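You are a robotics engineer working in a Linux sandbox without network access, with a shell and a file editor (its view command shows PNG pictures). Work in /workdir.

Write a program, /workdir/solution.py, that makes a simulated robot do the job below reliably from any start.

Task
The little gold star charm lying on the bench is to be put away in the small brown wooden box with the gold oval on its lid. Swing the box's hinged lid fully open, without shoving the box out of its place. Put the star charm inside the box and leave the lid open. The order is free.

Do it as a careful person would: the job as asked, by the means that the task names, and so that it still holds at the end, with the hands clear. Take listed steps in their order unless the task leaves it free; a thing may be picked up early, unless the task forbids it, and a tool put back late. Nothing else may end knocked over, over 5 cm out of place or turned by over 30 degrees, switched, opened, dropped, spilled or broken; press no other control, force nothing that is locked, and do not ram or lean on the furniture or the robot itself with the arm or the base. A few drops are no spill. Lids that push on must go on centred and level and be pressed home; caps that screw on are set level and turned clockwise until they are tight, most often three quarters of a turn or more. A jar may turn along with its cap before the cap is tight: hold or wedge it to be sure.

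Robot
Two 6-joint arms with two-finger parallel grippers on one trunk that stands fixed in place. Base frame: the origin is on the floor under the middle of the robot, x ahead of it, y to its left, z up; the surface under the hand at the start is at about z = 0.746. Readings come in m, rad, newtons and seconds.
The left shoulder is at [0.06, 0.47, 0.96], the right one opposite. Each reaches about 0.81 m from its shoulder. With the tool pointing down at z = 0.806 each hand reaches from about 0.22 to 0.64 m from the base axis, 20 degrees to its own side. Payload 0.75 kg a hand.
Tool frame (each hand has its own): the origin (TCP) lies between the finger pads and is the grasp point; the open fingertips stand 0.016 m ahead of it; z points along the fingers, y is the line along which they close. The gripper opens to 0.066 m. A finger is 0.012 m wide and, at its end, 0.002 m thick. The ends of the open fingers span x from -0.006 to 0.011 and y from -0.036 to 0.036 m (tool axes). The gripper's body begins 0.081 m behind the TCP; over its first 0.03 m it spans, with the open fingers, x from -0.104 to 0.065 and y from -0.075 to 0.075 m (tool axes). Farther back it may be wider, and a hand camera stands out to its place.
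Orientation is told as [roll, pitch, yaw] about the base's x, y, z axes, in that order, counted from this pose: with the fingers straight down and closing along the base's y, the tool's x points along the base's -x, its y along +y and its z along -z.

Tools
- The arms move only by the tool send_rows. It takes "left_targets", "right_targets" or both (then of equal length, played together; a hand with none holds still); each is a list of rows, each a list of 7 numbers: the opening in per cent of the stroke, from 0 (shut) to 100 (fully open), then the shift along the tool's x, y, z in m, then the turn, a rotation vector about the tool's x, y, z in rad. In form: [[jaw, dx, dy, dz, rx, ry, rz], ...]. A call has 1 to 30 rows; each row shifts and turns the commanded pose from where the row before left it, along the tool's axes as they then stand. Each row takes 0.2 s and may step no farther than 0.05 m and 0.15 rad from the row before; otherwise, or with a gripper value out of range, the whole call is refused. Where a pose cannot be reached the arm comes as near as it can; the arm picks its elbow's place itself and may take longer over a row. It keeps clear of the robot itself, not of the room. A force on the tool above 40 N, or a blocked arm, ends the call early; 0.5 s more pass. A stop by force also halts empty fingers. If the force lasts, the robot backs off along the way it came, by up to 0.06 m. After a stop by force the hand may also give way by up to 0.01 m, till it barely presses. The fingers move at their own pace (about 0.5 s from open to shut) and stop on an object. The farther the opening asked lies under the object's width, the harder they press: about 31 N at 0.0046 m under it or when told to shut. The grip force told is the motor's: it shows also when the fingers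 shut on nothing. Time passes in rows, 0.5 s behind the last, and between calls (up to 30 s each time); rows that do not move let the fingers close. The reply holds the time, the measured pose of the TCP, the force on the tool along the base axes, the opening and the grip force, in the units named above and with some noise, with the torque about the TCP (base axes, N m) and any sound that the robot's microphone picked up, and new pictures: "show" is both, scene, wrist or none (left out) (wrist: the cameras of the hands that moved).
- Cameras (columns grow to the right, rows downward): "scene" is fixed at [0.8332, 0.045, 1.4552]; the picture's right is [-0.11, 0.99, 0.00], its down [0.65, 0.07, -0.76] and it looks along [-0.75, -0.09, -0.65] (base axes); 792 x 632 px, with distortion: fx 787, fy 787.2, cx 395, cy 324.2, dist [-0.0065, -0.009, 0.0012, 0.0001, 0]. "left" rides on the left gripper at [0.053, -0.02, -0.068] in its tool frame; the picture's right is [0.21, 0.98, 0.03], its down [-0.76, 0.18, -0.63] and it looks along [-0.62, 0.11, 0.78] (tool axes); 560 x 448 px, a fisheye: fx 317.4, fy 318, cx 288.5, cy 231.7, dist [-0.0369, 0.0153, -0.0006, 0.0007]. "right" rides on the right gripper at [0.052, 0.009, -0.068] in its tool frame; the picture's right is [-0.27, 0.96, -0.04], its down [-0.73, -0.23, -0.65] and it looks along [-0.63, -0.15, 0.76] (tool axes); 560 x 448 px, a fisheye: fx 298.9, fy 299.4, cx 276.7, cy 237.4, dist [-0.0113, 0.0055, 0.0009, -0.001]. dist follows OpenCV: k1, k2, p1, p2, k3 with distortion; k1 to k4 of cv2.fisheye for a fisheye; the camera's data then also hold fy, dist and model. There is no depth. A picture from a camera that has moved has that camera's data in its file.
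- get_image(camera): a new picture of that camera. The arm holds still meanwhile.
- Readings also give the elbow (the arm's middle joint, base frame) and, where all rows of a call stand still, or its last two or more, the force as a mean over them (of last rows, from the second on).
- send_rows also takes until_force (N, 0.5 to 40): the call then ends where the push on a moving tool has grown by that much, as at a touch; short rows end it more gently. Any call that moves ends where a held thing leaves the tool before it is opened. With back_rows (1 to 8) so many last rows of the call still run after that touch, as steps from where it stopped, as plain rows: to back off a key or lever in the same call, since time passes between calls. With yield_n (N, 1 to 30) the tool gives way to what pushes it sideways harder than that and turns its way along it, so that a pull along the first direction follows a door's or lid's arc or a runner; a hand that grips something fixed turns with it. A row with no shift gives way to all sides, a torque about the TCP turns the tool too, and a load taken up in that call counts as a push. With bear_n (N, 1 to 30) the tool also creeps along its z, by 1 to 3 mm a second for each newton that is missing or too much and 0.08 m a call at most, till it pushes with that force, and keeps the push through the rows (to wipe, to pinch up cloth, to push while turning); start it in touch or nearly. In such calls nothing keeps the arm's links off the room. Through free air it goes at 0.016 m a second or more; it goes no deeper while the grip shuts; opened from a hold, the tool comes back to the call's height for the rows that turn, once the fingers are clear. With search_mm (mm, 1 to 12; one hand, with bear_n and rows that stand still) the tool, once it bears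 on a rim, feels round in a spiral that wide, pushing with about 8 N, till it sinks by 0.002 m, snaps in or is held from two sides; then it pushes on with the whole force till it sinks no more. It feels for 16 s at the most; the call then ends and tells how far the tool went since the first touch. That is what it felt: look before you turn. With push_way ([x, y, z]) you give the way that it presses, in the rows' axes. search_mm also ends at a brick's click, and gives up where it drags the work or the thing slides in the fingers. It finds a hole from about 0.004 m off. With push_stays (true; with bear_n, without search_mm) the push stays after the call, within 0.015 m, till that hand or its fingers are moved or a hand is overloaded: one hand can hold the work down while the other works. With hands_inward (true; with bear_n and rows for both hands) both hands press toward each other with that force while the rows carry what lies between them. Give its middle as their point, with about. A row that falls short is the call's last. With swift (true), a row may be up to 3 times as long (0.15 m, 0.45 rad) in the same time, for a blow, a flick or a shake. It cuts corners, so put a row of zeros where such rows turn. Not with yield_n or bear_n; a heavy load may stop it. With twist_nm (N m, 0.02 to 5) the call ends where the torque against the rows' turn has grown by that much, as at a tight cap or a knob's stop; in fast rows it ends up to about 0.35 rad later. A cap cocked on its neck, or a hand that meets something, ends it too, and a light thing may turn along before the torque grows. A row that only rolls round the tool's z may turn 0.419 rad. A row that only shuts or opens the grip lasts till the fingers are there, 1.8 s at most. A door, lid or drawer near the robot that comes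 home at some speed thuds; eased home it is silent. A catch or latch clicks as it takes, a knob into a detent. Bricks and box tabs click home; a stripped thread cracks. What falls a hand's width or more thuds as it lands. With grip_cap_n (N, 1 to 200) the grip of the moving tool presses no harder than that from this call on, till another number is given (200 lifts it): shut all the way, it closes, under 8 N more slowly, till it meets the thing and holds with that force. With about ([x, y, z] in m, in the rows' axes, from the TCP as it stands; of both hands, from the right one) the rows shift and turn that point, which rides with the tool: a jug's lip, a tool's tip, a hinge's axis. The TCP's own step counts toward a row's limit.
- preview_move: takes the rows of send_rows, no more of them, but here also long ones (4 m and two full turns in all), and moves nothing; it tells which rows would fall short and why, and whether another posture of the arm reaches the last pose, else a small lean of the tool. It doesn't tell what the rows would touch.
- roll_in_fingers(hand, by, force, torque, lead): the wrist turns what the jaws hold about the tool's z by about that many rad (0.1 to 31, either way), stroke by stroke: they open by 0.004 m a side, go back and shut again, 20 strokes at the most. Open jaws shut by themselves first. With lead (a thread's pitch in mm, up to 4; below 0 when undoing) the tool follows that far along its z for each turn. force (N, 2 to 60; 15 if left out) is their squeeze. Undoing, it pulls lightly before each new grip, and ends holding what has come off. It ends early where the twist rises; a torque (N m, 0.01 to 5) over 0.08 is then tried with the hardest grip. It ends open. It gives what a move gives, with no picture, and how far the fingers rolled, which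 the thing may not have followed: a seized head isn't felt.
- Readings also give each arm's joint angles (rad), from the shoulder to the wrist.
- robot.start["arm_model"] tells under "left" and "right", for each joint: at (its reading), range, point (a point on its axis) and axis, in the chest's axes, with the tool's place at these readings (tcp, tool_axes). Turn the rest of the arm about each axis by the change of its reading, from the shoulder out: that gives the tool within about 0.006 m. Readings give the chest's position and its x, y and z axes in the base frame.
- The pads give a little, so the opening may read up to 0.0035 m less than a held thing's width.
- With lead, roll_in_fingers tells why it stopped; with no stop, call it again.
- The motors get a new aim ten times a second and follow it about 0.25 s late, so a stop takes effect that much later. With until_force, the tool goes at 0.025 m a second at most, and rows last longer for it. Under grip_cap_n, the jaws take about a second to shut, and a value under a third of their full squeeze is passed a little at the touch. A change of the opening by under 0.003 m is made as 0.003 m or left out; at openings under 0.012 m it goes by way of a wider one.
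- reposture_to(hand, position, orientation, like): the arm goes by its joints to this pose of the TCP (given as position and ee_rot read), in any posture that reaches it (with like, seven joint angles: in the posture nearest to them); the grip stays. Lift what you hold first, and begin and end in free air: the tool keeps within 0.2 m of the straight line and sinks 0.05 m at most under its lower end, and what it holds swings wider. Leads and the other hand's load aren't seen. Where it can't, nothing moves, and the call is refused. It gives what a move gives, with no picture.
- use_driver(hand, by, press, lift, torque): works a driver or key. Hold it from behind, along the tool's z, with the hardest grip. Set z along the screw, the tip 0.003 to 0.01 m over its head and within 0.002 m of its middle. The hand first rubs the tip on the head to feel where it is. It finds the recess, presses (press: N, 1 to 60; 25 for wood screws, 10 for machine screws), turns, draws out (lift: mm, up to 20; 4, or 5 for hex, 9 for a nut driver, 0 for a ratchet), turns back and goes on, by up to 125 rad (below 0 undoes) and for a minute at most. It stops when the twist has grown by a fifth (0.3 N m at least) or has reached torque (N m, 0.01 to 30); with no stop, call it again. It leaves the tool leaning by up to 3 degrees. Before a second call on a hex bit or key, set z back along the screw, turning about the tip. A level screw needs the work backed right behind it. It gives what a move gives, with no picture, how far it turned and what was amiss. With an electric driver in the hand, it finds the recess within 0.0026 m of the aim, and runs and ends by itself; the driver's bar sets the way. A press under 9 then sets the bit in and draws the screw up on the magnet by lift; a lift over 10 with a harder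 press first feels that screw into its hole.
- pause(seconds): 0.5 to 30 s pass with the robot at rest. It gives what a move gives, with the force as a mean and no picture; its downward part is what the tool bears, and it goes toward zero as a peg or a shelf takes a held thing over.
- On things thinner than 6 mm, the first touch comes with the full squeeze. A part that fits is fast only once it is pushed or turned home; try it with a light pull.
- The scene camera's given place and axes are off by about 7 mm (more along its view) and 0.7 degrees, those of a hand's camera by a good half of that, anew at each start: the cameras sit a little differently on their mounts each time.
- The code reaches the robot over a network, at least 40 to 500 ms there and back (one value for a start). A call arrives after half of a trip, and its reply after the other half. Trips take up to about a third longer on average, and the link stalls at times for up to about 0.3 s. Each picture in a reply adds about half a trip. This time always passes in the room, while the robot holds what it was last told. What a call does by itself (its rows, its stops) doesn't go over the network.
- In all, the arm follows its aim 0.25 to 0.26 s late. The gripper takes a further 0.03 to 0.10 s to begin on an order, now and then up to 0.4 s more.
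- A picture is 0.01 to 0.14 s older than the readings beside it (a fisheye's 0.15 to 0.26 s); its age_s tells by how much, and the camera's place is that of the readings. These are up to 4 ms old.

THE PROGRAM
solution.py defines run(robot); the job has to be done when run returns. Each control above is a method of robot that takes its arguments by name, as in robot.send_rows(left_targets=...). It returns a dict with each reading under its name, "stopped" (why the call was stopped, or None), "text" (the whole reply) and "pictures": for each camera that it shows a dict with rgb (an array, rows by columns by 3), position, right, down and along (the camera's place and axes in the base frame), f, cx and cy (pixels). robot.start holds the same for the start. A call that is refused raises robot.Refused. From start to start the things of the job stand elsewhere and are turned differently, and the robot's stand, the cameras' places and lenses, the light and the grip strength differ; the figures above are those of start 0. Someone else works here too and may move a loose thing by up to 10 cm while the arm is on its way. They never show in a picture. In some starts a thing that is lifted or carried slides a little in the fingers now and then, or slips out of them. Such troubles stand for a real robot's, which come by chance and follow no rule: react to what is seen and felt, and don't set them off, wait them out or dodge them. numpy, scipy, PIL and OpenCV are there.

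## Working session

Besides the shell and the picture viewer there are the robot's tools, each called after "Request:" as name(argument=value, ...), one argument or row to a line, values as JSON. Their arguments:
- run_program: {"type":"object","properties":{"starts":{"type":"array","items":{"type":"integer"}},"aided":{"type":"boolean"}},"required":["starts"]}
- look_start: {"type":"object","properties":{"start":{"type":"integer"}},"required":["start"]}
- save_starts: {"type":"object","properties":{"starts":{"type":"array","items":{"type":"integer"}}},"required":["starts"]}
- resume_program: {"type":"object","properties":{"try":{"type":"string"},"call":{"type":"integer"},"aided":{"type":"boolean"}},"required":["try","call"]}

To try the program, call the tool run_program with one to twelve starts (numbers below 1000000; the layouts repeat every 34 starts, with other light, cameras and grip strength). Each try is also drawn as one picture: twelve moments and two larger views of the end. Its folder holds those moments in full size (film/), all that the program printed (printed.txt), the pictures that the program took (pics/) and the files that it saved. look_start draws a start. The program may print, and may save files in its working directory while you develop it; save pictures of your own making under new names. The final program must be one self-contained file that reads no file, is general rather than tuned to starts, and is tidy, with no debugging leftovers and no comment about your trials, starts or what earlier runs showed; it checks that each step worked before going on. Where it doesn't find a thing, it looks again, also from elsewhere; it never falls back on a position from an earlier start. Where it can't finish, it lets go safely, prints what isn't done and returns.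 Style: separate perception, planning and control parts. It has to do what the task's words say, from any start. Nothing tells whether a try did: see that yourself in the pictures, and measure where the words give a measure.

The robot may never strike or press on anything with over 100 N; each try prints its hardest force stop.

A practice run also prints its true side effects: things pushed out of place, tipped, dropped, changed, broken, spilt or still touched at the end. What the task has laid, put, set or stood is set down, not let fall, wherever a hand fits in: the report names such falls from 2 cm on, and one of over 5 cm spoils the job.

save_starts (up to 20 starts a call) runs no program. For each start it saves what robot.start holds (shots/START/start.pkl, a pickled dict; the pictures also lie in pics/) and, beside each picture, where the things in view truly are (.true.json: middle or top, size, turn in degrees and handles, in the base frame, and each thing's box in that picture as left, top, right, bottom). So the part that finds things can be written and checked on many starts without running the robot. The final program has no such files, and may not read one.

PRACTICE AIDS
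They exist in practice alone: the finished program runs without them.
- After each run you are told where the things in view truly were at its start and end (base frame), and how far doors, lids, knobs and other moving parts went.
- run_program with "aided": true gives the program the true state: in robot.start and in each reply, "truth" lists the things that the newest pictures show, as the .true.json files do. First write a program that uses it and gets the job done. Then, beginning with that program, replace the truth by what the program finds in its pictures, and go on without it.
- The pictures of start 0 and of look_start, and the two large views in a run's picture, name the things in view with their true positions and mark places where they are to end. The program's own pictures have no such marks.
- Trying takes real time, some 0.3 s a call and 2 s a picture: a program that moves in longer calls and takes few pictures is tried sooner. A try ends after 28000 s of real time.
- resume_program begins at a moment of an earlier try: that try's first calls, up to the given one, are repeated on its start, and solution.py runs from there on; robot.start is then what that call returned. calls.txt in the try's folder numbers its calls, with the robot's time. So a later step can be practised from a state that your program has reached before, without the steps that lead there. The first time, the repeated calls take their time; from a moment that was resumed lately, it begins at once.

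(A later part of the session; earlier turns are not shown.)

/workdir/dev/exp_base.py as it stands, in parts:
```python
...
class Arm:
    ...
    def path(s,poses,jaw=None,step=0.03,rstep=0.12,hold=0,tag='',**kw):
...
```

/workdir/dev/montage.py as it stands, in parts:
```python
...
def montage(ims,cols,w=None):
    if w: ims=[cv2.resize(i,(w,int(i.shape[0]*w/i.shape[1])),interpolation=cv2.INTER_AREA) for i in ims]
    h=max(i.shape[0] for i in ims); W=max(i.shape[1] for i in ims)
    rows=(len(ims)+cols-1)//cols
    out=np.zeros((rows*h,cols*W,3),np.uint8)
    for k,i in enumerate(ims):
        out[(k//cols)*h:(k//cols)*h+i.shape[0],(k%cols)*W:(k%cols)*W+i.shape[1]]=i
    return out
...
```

View /workdir/view/a.png

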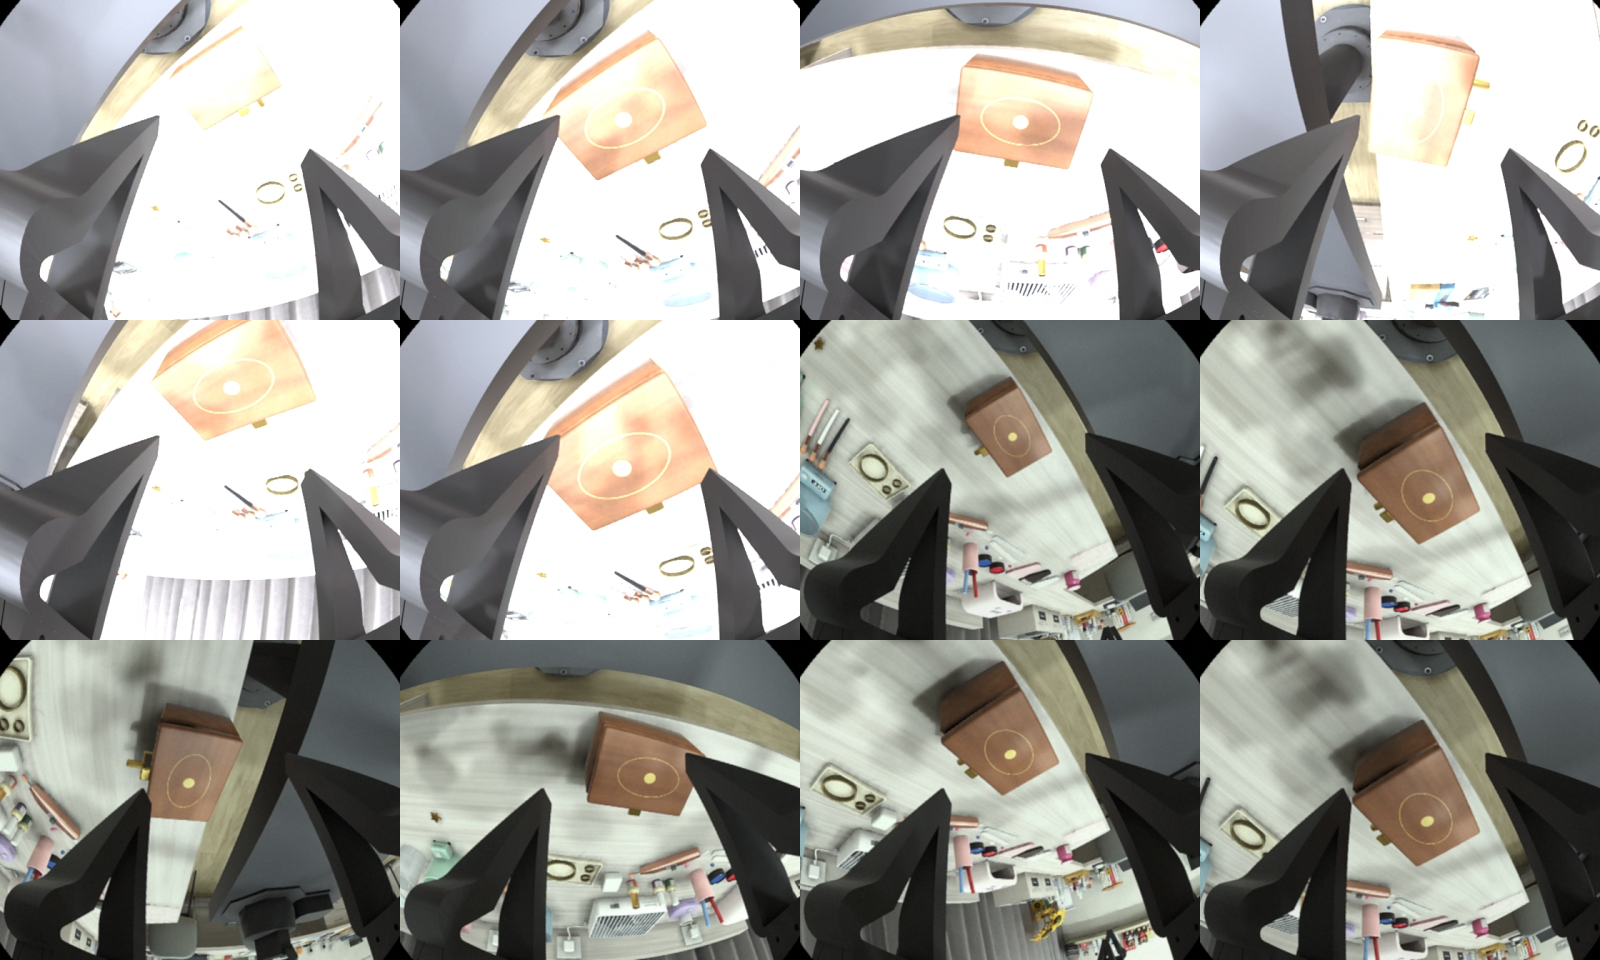

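```bash
cd /workdir; mkdir -p src; cat > dev/cam0.py <<'E'
import numpy as np,cv2,pickle,json
from scipy.spatial.transform import Rotation as Rot
R0=np.diag([-1.,1,-1])
def pose(r,h):
    return np.array(r[h+'_position']),Rot.from_euler('xyz',r[h+'_ee_rot']).as_matrix()@R0
class Cam:
    def __init__(s,p):
        s.rgb=p['rgb'];s.t=np.array(p['position'],float);s.R=Rot.from_matrix(np.c_[p['right'],p['down'],p['along']]).as_matrix()
        s.f=np.array([p['f'],p.get('fy',p['f'])]);s.c=np.array([p['cx'],p['cy']]);s.d=np.array(p['dist']);s.fish=p['model']=='fisheye'
    def pix(s,P):
        if s.fish:
            r=np.hypot(P[...,0],P[...,1])+1e-12;th=np.arctan2(r,P[...,2]);t2=th*th;k=s.d
            xy=P[...,:2]*(th*(1+t2*(k[0]+t2*(k[1]+t2*(k[2]+t2*k[3]))))/r)[...,None]
        else:
            x=P[...,0]/P[...,2];y=P[...,1]/P[...,2];r2=x*x+y*y;k1,k2,p1,p2,k3=s.d
            g=1+r2*(k1+r2*(k2+r2*k3));xy=np.stack([x*g+2*p1*x*y+p2*(r2+2*x*x),y*g+p1*(r2+2*y*y)+2*p2*x*y],-1)
        return xy*s.f+s.c
    def project(s,P): return s.pix((np.asarray(P)-s.t)@s.R)
def load(s): return pickle.load(open(f'/workdir/shots/{s}/start.pkl','rb'))
def truth(s):
    T={}
    for c in ['scene','left','right']:
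        for t in json.load(open(f'/workdir/shots/{s}/pics/000_{c}.true.json'))['things']: T.setdefault(t['name'],t)
    return T
E
cat > dev/tips.py <<'E'
import sys;sys.path.insert(0,'dev')
from cam0 import *;from montage import *
ims=[]
for s in range(20):
  d=load(s)
  for h in ('left','right'):
    c=Cam(d['pictures'][h]);p,R=pose(d,h)
    c.t=R.T@(c.t-p);c.R=R.T@c.R
    if s<6: print(s,h,c.t.round(4),c.R[:,2].round(2),c.f,d[h+'_width'],p)
    if s not in (1,3,6,8): continue
    for sg in (-1,1):
        P=np.array([[x,sg*y,0.016] for x in (-0.003,0.009) for y in (0.033,0.035)]);uv=c.project(P);m=uv.mean(0).astype(int)
        im=cv2.resize(c.rgb[m[1]-35:m[1]+65,m[0]-50:m[0]+50,::-1],None,fx=4,fy=4,interpolation=cv2.INTER_CUBIC)
        im=(255*(im/255.)**0.6).astype(np.uint8)
        for u in uv: cv2.circle(im,tuple(((u-m+[50,35]+.5)*4).astype(int)),3,(0,0,255),-1)
        ims.append(lab(im,f'{s}{h}'))
cv2.imwrite('view/a.png',montage(ims,4,330))
E
python3 dev/tips.py
```

```text
0 left [ 0.0527 -0.0203 -0.0682] [-0.62  0.11  0.78] [317.4 318. ] 0.066 [0.2925 0.2005 1.1273]
0 right [ 0.0509  0.0089 -0.0682] [-0.63 -0.15  0.76] [298.9 299.4] 0.066 [ 0.2837 -0.0594  1.0512]
1 left [ 0.0498 -0.0079 -0.0701] [-0.51  0.2   0.84] [303.3 303.9] 0.066 [0.3324 0.1205 1.0172]
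1 right [ 0.0508  0.0108 -0.0684] [-0.57 -0.13  0.81] [308.8 309.3] 0.066 [ 0.2611 -0.125   1.0846]
2 left [ 0.0491 -0.0111 -0.0686] [-0.52  0.18  0.84] [301.3 301.8] 0.0661 [0.2797 0.0789 1.0861]
2 right [ 0.0483  0.0114 -0.0678] [-0.52 -0.09  0.85] [317.  317.6] 0.0661 [ 0.268  -0.1122  1.0849]
3 left [ 0.0473 -0.0177 -0.0682] [-0.57  0.21  0.79] [306.3 306.9] 0.066 [0.3262 0.2623 1.1245]
3 right [ 0.0518  0.0134 -0.0667] [-0.61 -0.23  0.75] [305.4 306. ] 0.066 [ 0.2826 -0.0647  1.0531]
4 left [ 0.0498 -0.008  -0.0696] [-0.59  0.18  0.78] [317.1 317.7] 0.0661 [0.3386 0.1037 1.0112]
4 right [ 0.0501  0.0142 -0.0723] [-0.53 -0.13  0.84] [319.3 319.8] 0.0661 [ 0.3064 -0.1771  1.1084]
5 left [ 0.0534 -0.0108 -0.0711] [-0.56  0.12  0.82] [312.3 312.9] 0.0659 [0.2834 0.2132 1.1217]
5 right [ 0.0533  0.0124 -0.0695] [-0.61 -0.21  0.77] [298.7 299.2] 0.0659 [ 0.3526 -0.025   1.0068]
```

View /workdir/view/a.png

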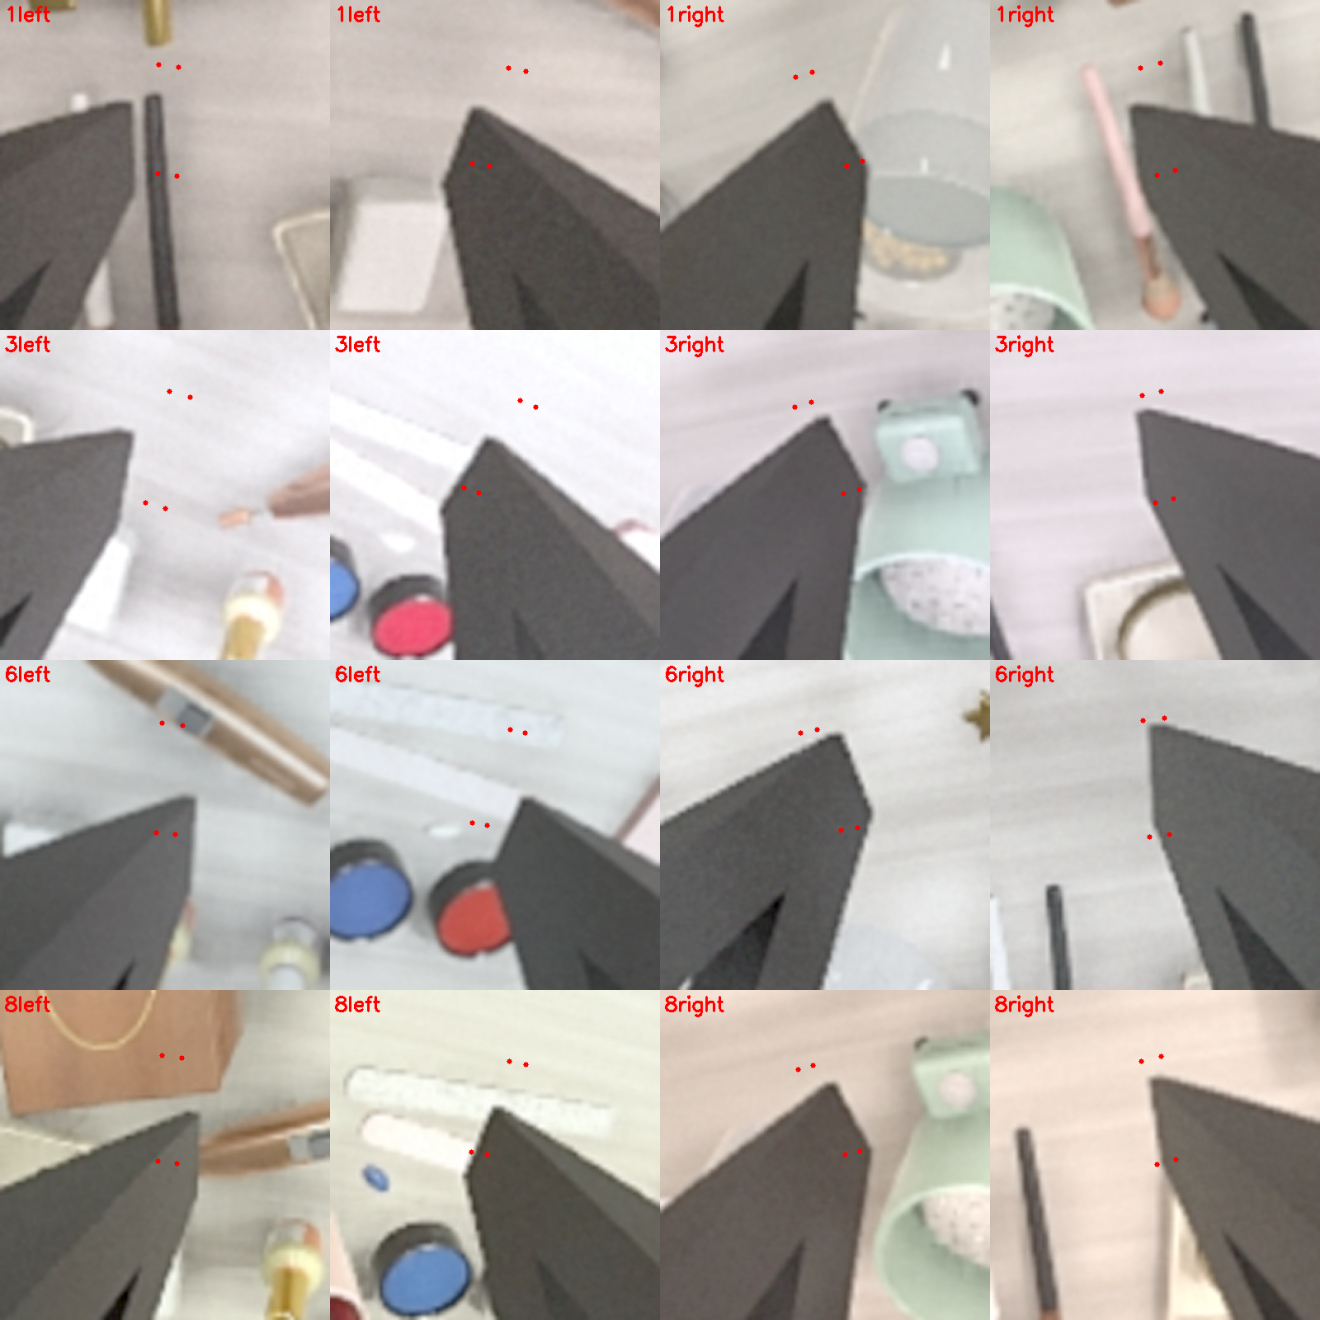

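```bash
cd /workdir; cat > dev/fitfinger.py <<'E'
import sys;sys.path.insert(0,'dev')
from cam0 import *;from montage import *
from scipy.optimize import least_squares
np.set_printoptions(suppress=True,linewidth=200,precision=2)
def samp(img,uv):
    sh=uv.shape[:-1];u=uv.reshape(-1,sh[-1],2).astype(np.float32)
    return cv2.remap(img,u[...,0],u[...,1],cv2.INTER_LINEAR,borderMode=cv2.BORDER_REPLICATE).reshape(sh)
C=[]
for s in range(20):
  d=load(s)
  for h in ('left','right'):
    c=Cam(d['pictures'][h]);p,R=pose(d,h)
    c.t=R.T@(c.t-p);c.R=R.T@c.R;c.g=cv2.GaussianBlur(c.rgb.astype(np.float32).mean(2),(0,0),0.8);c.w=0.066;c.name=f'{s}{h}';c.k=len(C);C.append(c)
D=pickle.load(open('runs/002_start6/log.pkl','rb'))
for i in (6,7):
    d=D['log'][i]['r'];h='left';c=Cam(d['pictures'][h]);p,R=pose(d,h)
    c.t=R.T@(c.t-p);c.R=R.T@c.R;print(c.t*1e3,C[12].t*1e3,Rot.from_matrix(c.R.T@C[12].R).as_rotvec()*57.3);c.t=C[12].t;c.R=C[12].R;c.g=cv2.GaussianBlur(c.rgb.astype(np.float32).mean(2),(0,0),0.8);c.w=0.033;c.name='h';c.k=12;C.append(c)
def model(m,w):
    P=[];T=[]
    for sg,(x1,x0,g,th,xa,ya,xe) in zip((-1,1),m.reshape(2,7)*1e-3):
        y=w/2+g
        V=np.array([[xa,y+ya,-0.014],[x1,y+th,0.016],[x1,y,0.016],[x0,y,0.016],[xe,y,-0.014]])*[1,sg,1]
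        for a,b,n in ((0,1,16),(2,3,8),(3,4,16)):
            t=np.linspace(0.1,0.9,n)[:,None];P.append(V[a]+t*(V[b]-V[a]));T.append(np.tile((V[b]-V[a])*sg*-1,(n,1)))
    return np.concatenate(P),np.concatenate(T)
m=np.tile([6.,-3.5,0,1.0,15,12,-11],2);off=np.zeros((40,6))
def proj(c,P,o): return c.pix((P-c.t-o[:3]*1e-3)@(Rot.from_rotvec(o[3:]/57.3).as_matrix()@c.R))
def nrm(c,P,T,o):
    uv=proj(c,P,o);t=proj(c,P+T*1e-3,o)-uv;t/=np.linalg.norm(t,axis=1)[:,None];return uv,np.c_[t[:,1],-t[:,0]]
for it,reach in enumerate([25,20,12,8,5,3,3]):
    obs=[]
    for c in C:
        P,T=model(m,c.w);uv,n=nrm(c,P,T,off[c.k]);k=np.arange(-reach,reach+.01,.25)
        pr=samp(c.g,uv[:,None]+n[:,None]*k[None,:,None]);
        a=samp(c.g,uv[:,None]+n[:,None]*(k+1)[None,:,None]);b=samp(c.g,uv[:,None]+n[:,None]*(k-1)[None,:,None])
        g=(a-b)/(a+b+20) if reach>5 else a-b
        obs.append((uv+n*k[g.argmax(1)][:,None],n))
    def res(x):
        o=x[14:].reshape(40,6);r=[(o/[2.3,2.3,2.3,.25,.25,.25]).ravel()*1,(x[[3,10]]-1)*5]
        for c,(u,n) in zip(C,obs): r.append(((proj(c,model(x[:14],c.w)[0],o[c.k])-u)*n).sum(1))
        return np.concatenate(r)
    S=np.zeros((242+80*len(C),254));S[:,:14]=1;S[:240,14:]=np.eye(240)
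    for i,c in enumerate(C): S[242+80*i:322+80*i,14+6*c.k:20+6*c.k]=1
    sol=least_squares(res,np.r_[m,off.ravel()],jac_sparsity=S,loss='soft_l1',f_scale=2,max_nfev=15);m=sol.x[:14];off=sol.x[14:].reshape(40,6)
    print(m,np.median(np.abs(sol.fun[242:])))
print(off.mean(0),off.std(0));print(off[:14])
print([round(float(np.median(np.abs(x))),2) for x in sol.fun[242:].reshape(-1,80)])
E
python3 dev/fitfinger.py
```

```text
[ 43.91 -18.68 -68.61] [ 43.65 -18.74 -68.86] [ 0.04 -0.08 -0.16]
[ 43.73 -18.82 -68.73] [ 43.65 -18.74 -68.86] [ 0.17 -0.07 -0.13]
[ 7.19 -3.18  0.7  -0.42 14.52  8.73 -8.36  7.11 -3.08  0.51  0.49 15.01  8.04 -7.75] 0.4443186763809488
[ 6.66 -3.87  1.45  0.41 14.23  8.82 -8.62  6.96 -3.54  0.17  0.15 15.47  6.83 -7.8 ] 0.3615412780090746
[ 6.74 -3.6   1.13  0.4  14.31  9.01 -8.65  6.83 -3.51  0.44  0.38 15.23  7.37 -7.96] 0.32323198792787533
[ 6.68 -3.52  1.01  0.49 14.12  9.54 -8.89  6.79 -3.54  0.72  0.35 15.04  7.67 -8.27] 0.28993678724667604
[ 7.   -3.57  0.73  0.19 14.14 10.04 -8.94  7.05 -3.71  0.75  0.17 14.88  8.38 -8.49] 0.2764144284307431
[ 6.95 -3.6   0.75  0.35 14.21  9.87 -8.94  7.07 -3.65  0.71  0.2  14.9   8.45 -8.42] 0.26370344058678874
[ 6.96 -3.62  0.77  0.35 14.17  9.9  -8.95  7.09 -3.67  0.69  0.12 14.93  8.36 -8.42] 0.25685252879025544
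[-0.07 -0.01 -1.49  0.06 -0.02 -0.01] [3.18 3.19 3.76 0.76 0.19 0.33]
[[-2.56  1.43  2.76  1.34 -0.06  0.24]
 [ 2.99 -5.66  1.76  0.15  0.28 -0.11]
 [ 1.9   3.93  0.79  0.41 -0.07 -0.48]
 [ 3.27  0.68 -5.42 -0.44  0.25 -0.02]
 [-1.06  0.68 -5.04  0.88 -0.12 -0.36]
 [-4.89 -1.06  0.63 -0.4  -0.59 -0.03]
 [ 1.6   4.43  1.68  0.74  0.01 -0.  ]
 [ 1.16 -0.54 -4.79 -0.73  0.21  0.23]
 [-4.76  0.63  4.28  0.24 -0.11 -0.04]
 [ 2.85  2.38 -7.11 -1.04  0.04 -0.21]
 [-5.04  1.69  6.53  0.22 -0.06  0.13]
 [-4.24 -3.17  2.33 -0.35  0.3   0.12]
 [ 4.45  0.9   0.02  2.25  0.15  0.53]
 [ 0.74 -1.96 -4.98 -0.77 -0.12  0.07]]
[0.36, 0.24, 0.22, 0.26, 0.24, 0.25, 0.28, 0.24, 0.22, 0.29, 0.24, 0.22, 0.49, 0.27, 0.45, 0.27, 0.37, 0.25, 0.3, 0.25, 0.26, 0.25, 0.23, 0.39, 0.26, 0.24, 1.03, 0.49, 0.3, 0.19, 0.5, 0.24, 0.22, 0.21, 0.36, 0.26, 0.25, 0.25, 0.23, 0.26, 0.27, 0.51]
```

```bash
cd /workdir; python3 - <<'E'
s=open('dev/fitfinger.py').read()
s=s.replace("for sg,(x1,x0,g,th,xa,ya,xe) in zip((-1,1),m.reshape(2,7)*1e-3):","for sg in (-1,1):\n        x1,x0,g,th,xa,ya,xe,ye,zt=m[:9]*1e-3")
s=s.replace("[xe,y,-0.014]])*[1,sg,1]","[xe,y+ye,-0.014]])*[1,sg,1]+[0,0,zt]")
s=s.replace("m=np.tile([6.,-3.5,0,1.0,15,12,-11],2)","m=np.array([7.,-3.5,0.5,0.5,14.5,9,-8.7,0,0,0,1,0,0,0])")
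s=s.replace("(x[[3,10]]-1)*5","(x[[3,10]]-1)*1").replace("o/[2.3,2.3,2.3,.25,.25,.25]","o/[3,3,3,.25,.25,.25]").replace(";print(off[:14])",";print(off[12])")
open('dev/fitfinger.py','w').write(s)
E
python3 dev/fitfinger.py | tail -5
```

```text
[  7.19  -2.73   0.14   2.08  13.12  15.19 -13.47   2.99  -0.2    0.     1.     0.     0.     0.  ] 0.22487979306108435
[  7.21  -2.72   0.13   2.05  13.13  15.17 -13.41   2.98  -0.24   0.     1.     0.     0.     0.  ] 0.23511169845954416
[-0.04 -0.07  0.05 -0.01 -0.    0.01] [3.36 2.78 3.71 0.27 0.11 0.17]
[ 4.83 -2.57  3.17  0.04 -0.39  0.04]
[0.24, 0.24, 0.07, 0.25, 0.23, 0.22, 0.25, 0.22, 0.24, 0.45, 0.21, 0.24, 0.25, 0.23, 0.24, 0.23, 0.24, 0.23, 0.24, 0.22, 0.23, 0.26, 0.24, 0.23, 0.22, 0.23, 0.31, 0.25, 0.23, 0.22, 0.49, 0.22, 0.24, 0.03, 0.25, 0.18, 0.16, 0.04, 0.24, 0.21, 0.23, 0.25]
```

```bash
cd /workdir; cat > dev/col.py <<'E'
import sys;sys.path.insert(0,'dev')
from cam0 import *;from montage import *
np.set_printoptions(suppress=True,linewidth=200,precision=2)
ims=[]
G=np.array([[x,y,0.75] for x in np.arange(.26,.5,.01) for y in np.arange(-.35,.35,.01)])
for s in range(20):
  d=load(s);T=truth(s)
  c=Cam(d['pictures']['scene']);im=cv2.GaussianBlur(c.rgb.astype(np.float32),(0,0),0.8)
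  uv=c.project(G).round().astype(int);ok=(uv>=0).all(1)&(uv<im.shape[1::-1]).all(1);v=im[uv[ok,1],uv[ok,0]]
  v=v[v.min(1)>0.7*np.percentile(v.min(1),80)];w=np.median(v,0)
  n=im/w;L=np.log(n+0.06);red=L[...,0]-L[...,1];yel=L[...,1]-L[...,2]
  lid=T['music box lid'];ax=np.array(lid['axis']);C=np.array(lid['centre'])+[0,0,.004]
  out=[]
  for P in (C+ax*0.02,C,np.array(T['star charm']['centre'])):
    u=c.project(P).round().astype(int);out.append(np.array([red[u[1],u[0]],yel[u[1],u[0]],n[u[1],u[0]].mean()]))
  b=T['star charm']['box']
  print(s,w,*out,c.t,(c.project(T['star charm']['centre'])-[(b[0]+b[2])/2,(b[1]+b[3])/2]))
  if s in (0,2,6,8,14,16):
    ims+=[cv2.cvtColor(np.clip(red*400+64,0,255).astype(np.uint8),cv2.COLOR_GRAY2BGR),cv2.cvtColor(np.clip(yel*400+64,0,255).astype(np.uint8),cv2.COLOR_GRAY2BGR)]
cv2.imwrite('view/a.png',montage(ims,4,450))
E
python3 dev/col.py
```

```text
0 [191.19 186.49 190.18] [0.26 0.16 0.72] [0.1  0.25 0.93] [0.03 0.03 0.91] [0.83 0.04 1.46] [  4.61 -11.27]
1 [177.08 168.24 162.84] [0.26 0.28 0.64] [0.32 0.25 0.54] [0.   0.01 0.95] [-0.17  0.42  1.42] [-5.05 -8.79]
2 [239.39 231.82 249.32] [0.24 0.08 0.72] [0.04 0.34 0.93] [0.15 0.51 0.71] [ 0.67 -0.17  1.47] [-1.11 -0.74]
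3 [210.72 202.08 191.5 ] [0.25 0.33 0.78] [0.36 0.29 0.67] [0.   0.   0.87] [-0.08  0.45  1.54] [-15.53  -2.05]
4 [210.23 206.91 174.73] [0.32 0.35 0.53] [0.31 0.32 0.56] [ 0.   -0.01  0.97] [-0.27 -0.39  1.31] [-15.09   0.37]
5 [224.57 214.28 199.64] [0.33 0.31 0.6 ] [0.33 0.3  0.62] [ 0.   -0.    1.01] [0.31 0.6  1.42] [ 8.48 -6.15]
6 [212.2  221.84 207.52] [0.25 0.19 0.75] [0.24 0.23 0.75] [0.03 0.09 0.84] [0.82 0.19 1.53] [ 4.83 -7.89]
7 [171.87 160.59 160.99] [0.2  0.19 0.83] [0.25 0.11 0.76] [0.   0.01 1.05] [0.73 0.08 1.56] [ -9.59 -10.87]
8 [201.61 202.22 173.81] [0.01 0.2  1.17] [0.23 0.09 0.8 ] [0.04 0.08 0.58] [0.78 0.11 1.48] [ 1.68 10.72]
9 [195.6  163.62 151.29] [0.36 0.16 0.6 ] [0.08 0.28 1.1 ] [0.22 0.72 0.3 ] [-0.21 -0.48  1.34] [ 5.84 -1.82]
10 [168.93 159.42 151.51] [0.25 0.11 0.79] [0.26 0.11 0.76] [ 0.   -0.    0.99] [0.7  0.36 1.45] [  2.84 -13.93]
11 [179.63 173.75 158.06] [0.32 0.36 0.57] [0.4  0.3  0.53] [ 0.   -0.01  0.94] [-0.07  0.4   1.4 ] [-14.03  -2.32]
12 [164.58 163.39 165.88] [0.4  0.19 0.6 ] [0.39 0.18 0.57] [-0.01 -0.    0.98] [-0.06  0.34  1.51] [ 5.24 11.62]
13 [254.42 245.84 227.11] [0.3  0.15 0.65] [0.05 0.24 0.86] [0.15 0.47 0.51] [ 0.76 -0.32  1.35] [-2.12  4.23]
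14 [224.12 210.18 216.15] [0.2  0.14 0.49] [0.26 0.09 0.42] [0.06 0.07 0.64] [ 0.77 -0.33  1.34] [-5.65  9.18]
15 [215.22 221.58 195.28] [0.17 0.21 0.68] [0.22 0.19 0.58] [0.06 0.13 0.7 ] [ 0.56 -0.48  1.49] [-9.84 -6.33]
16 [217.46 223.88 222.21] [0.27 0.14 0.47] [0.18 0.29 0.54] [0.13 0.45 0.61] [ 0.85 -0.11  1.44] [-1.24 -8.2 ]
17 [198.53 192.39 172.77] [0.2  0.36 0.81] [0.42 0.26 0.62] [0.03 0.06 0.72] [-0.1  -0.46  1.34] [ -0.24 -11.33]
18 [204.98 192.52 183.04] [0.34 0.19 0.64] [0.33 0.21 0.65] [0.08 0.17 0.54] [-0.13  0.35  1.43] [-6.61 -4.02]
19 [210.39 198.33 196.19] [0.18 0.14 0.76] [0.02 0.23 1.05] [-0.05 -0.    1.26] [ 0.46 -0.31  1.43] [-2.49 -5.69]
```

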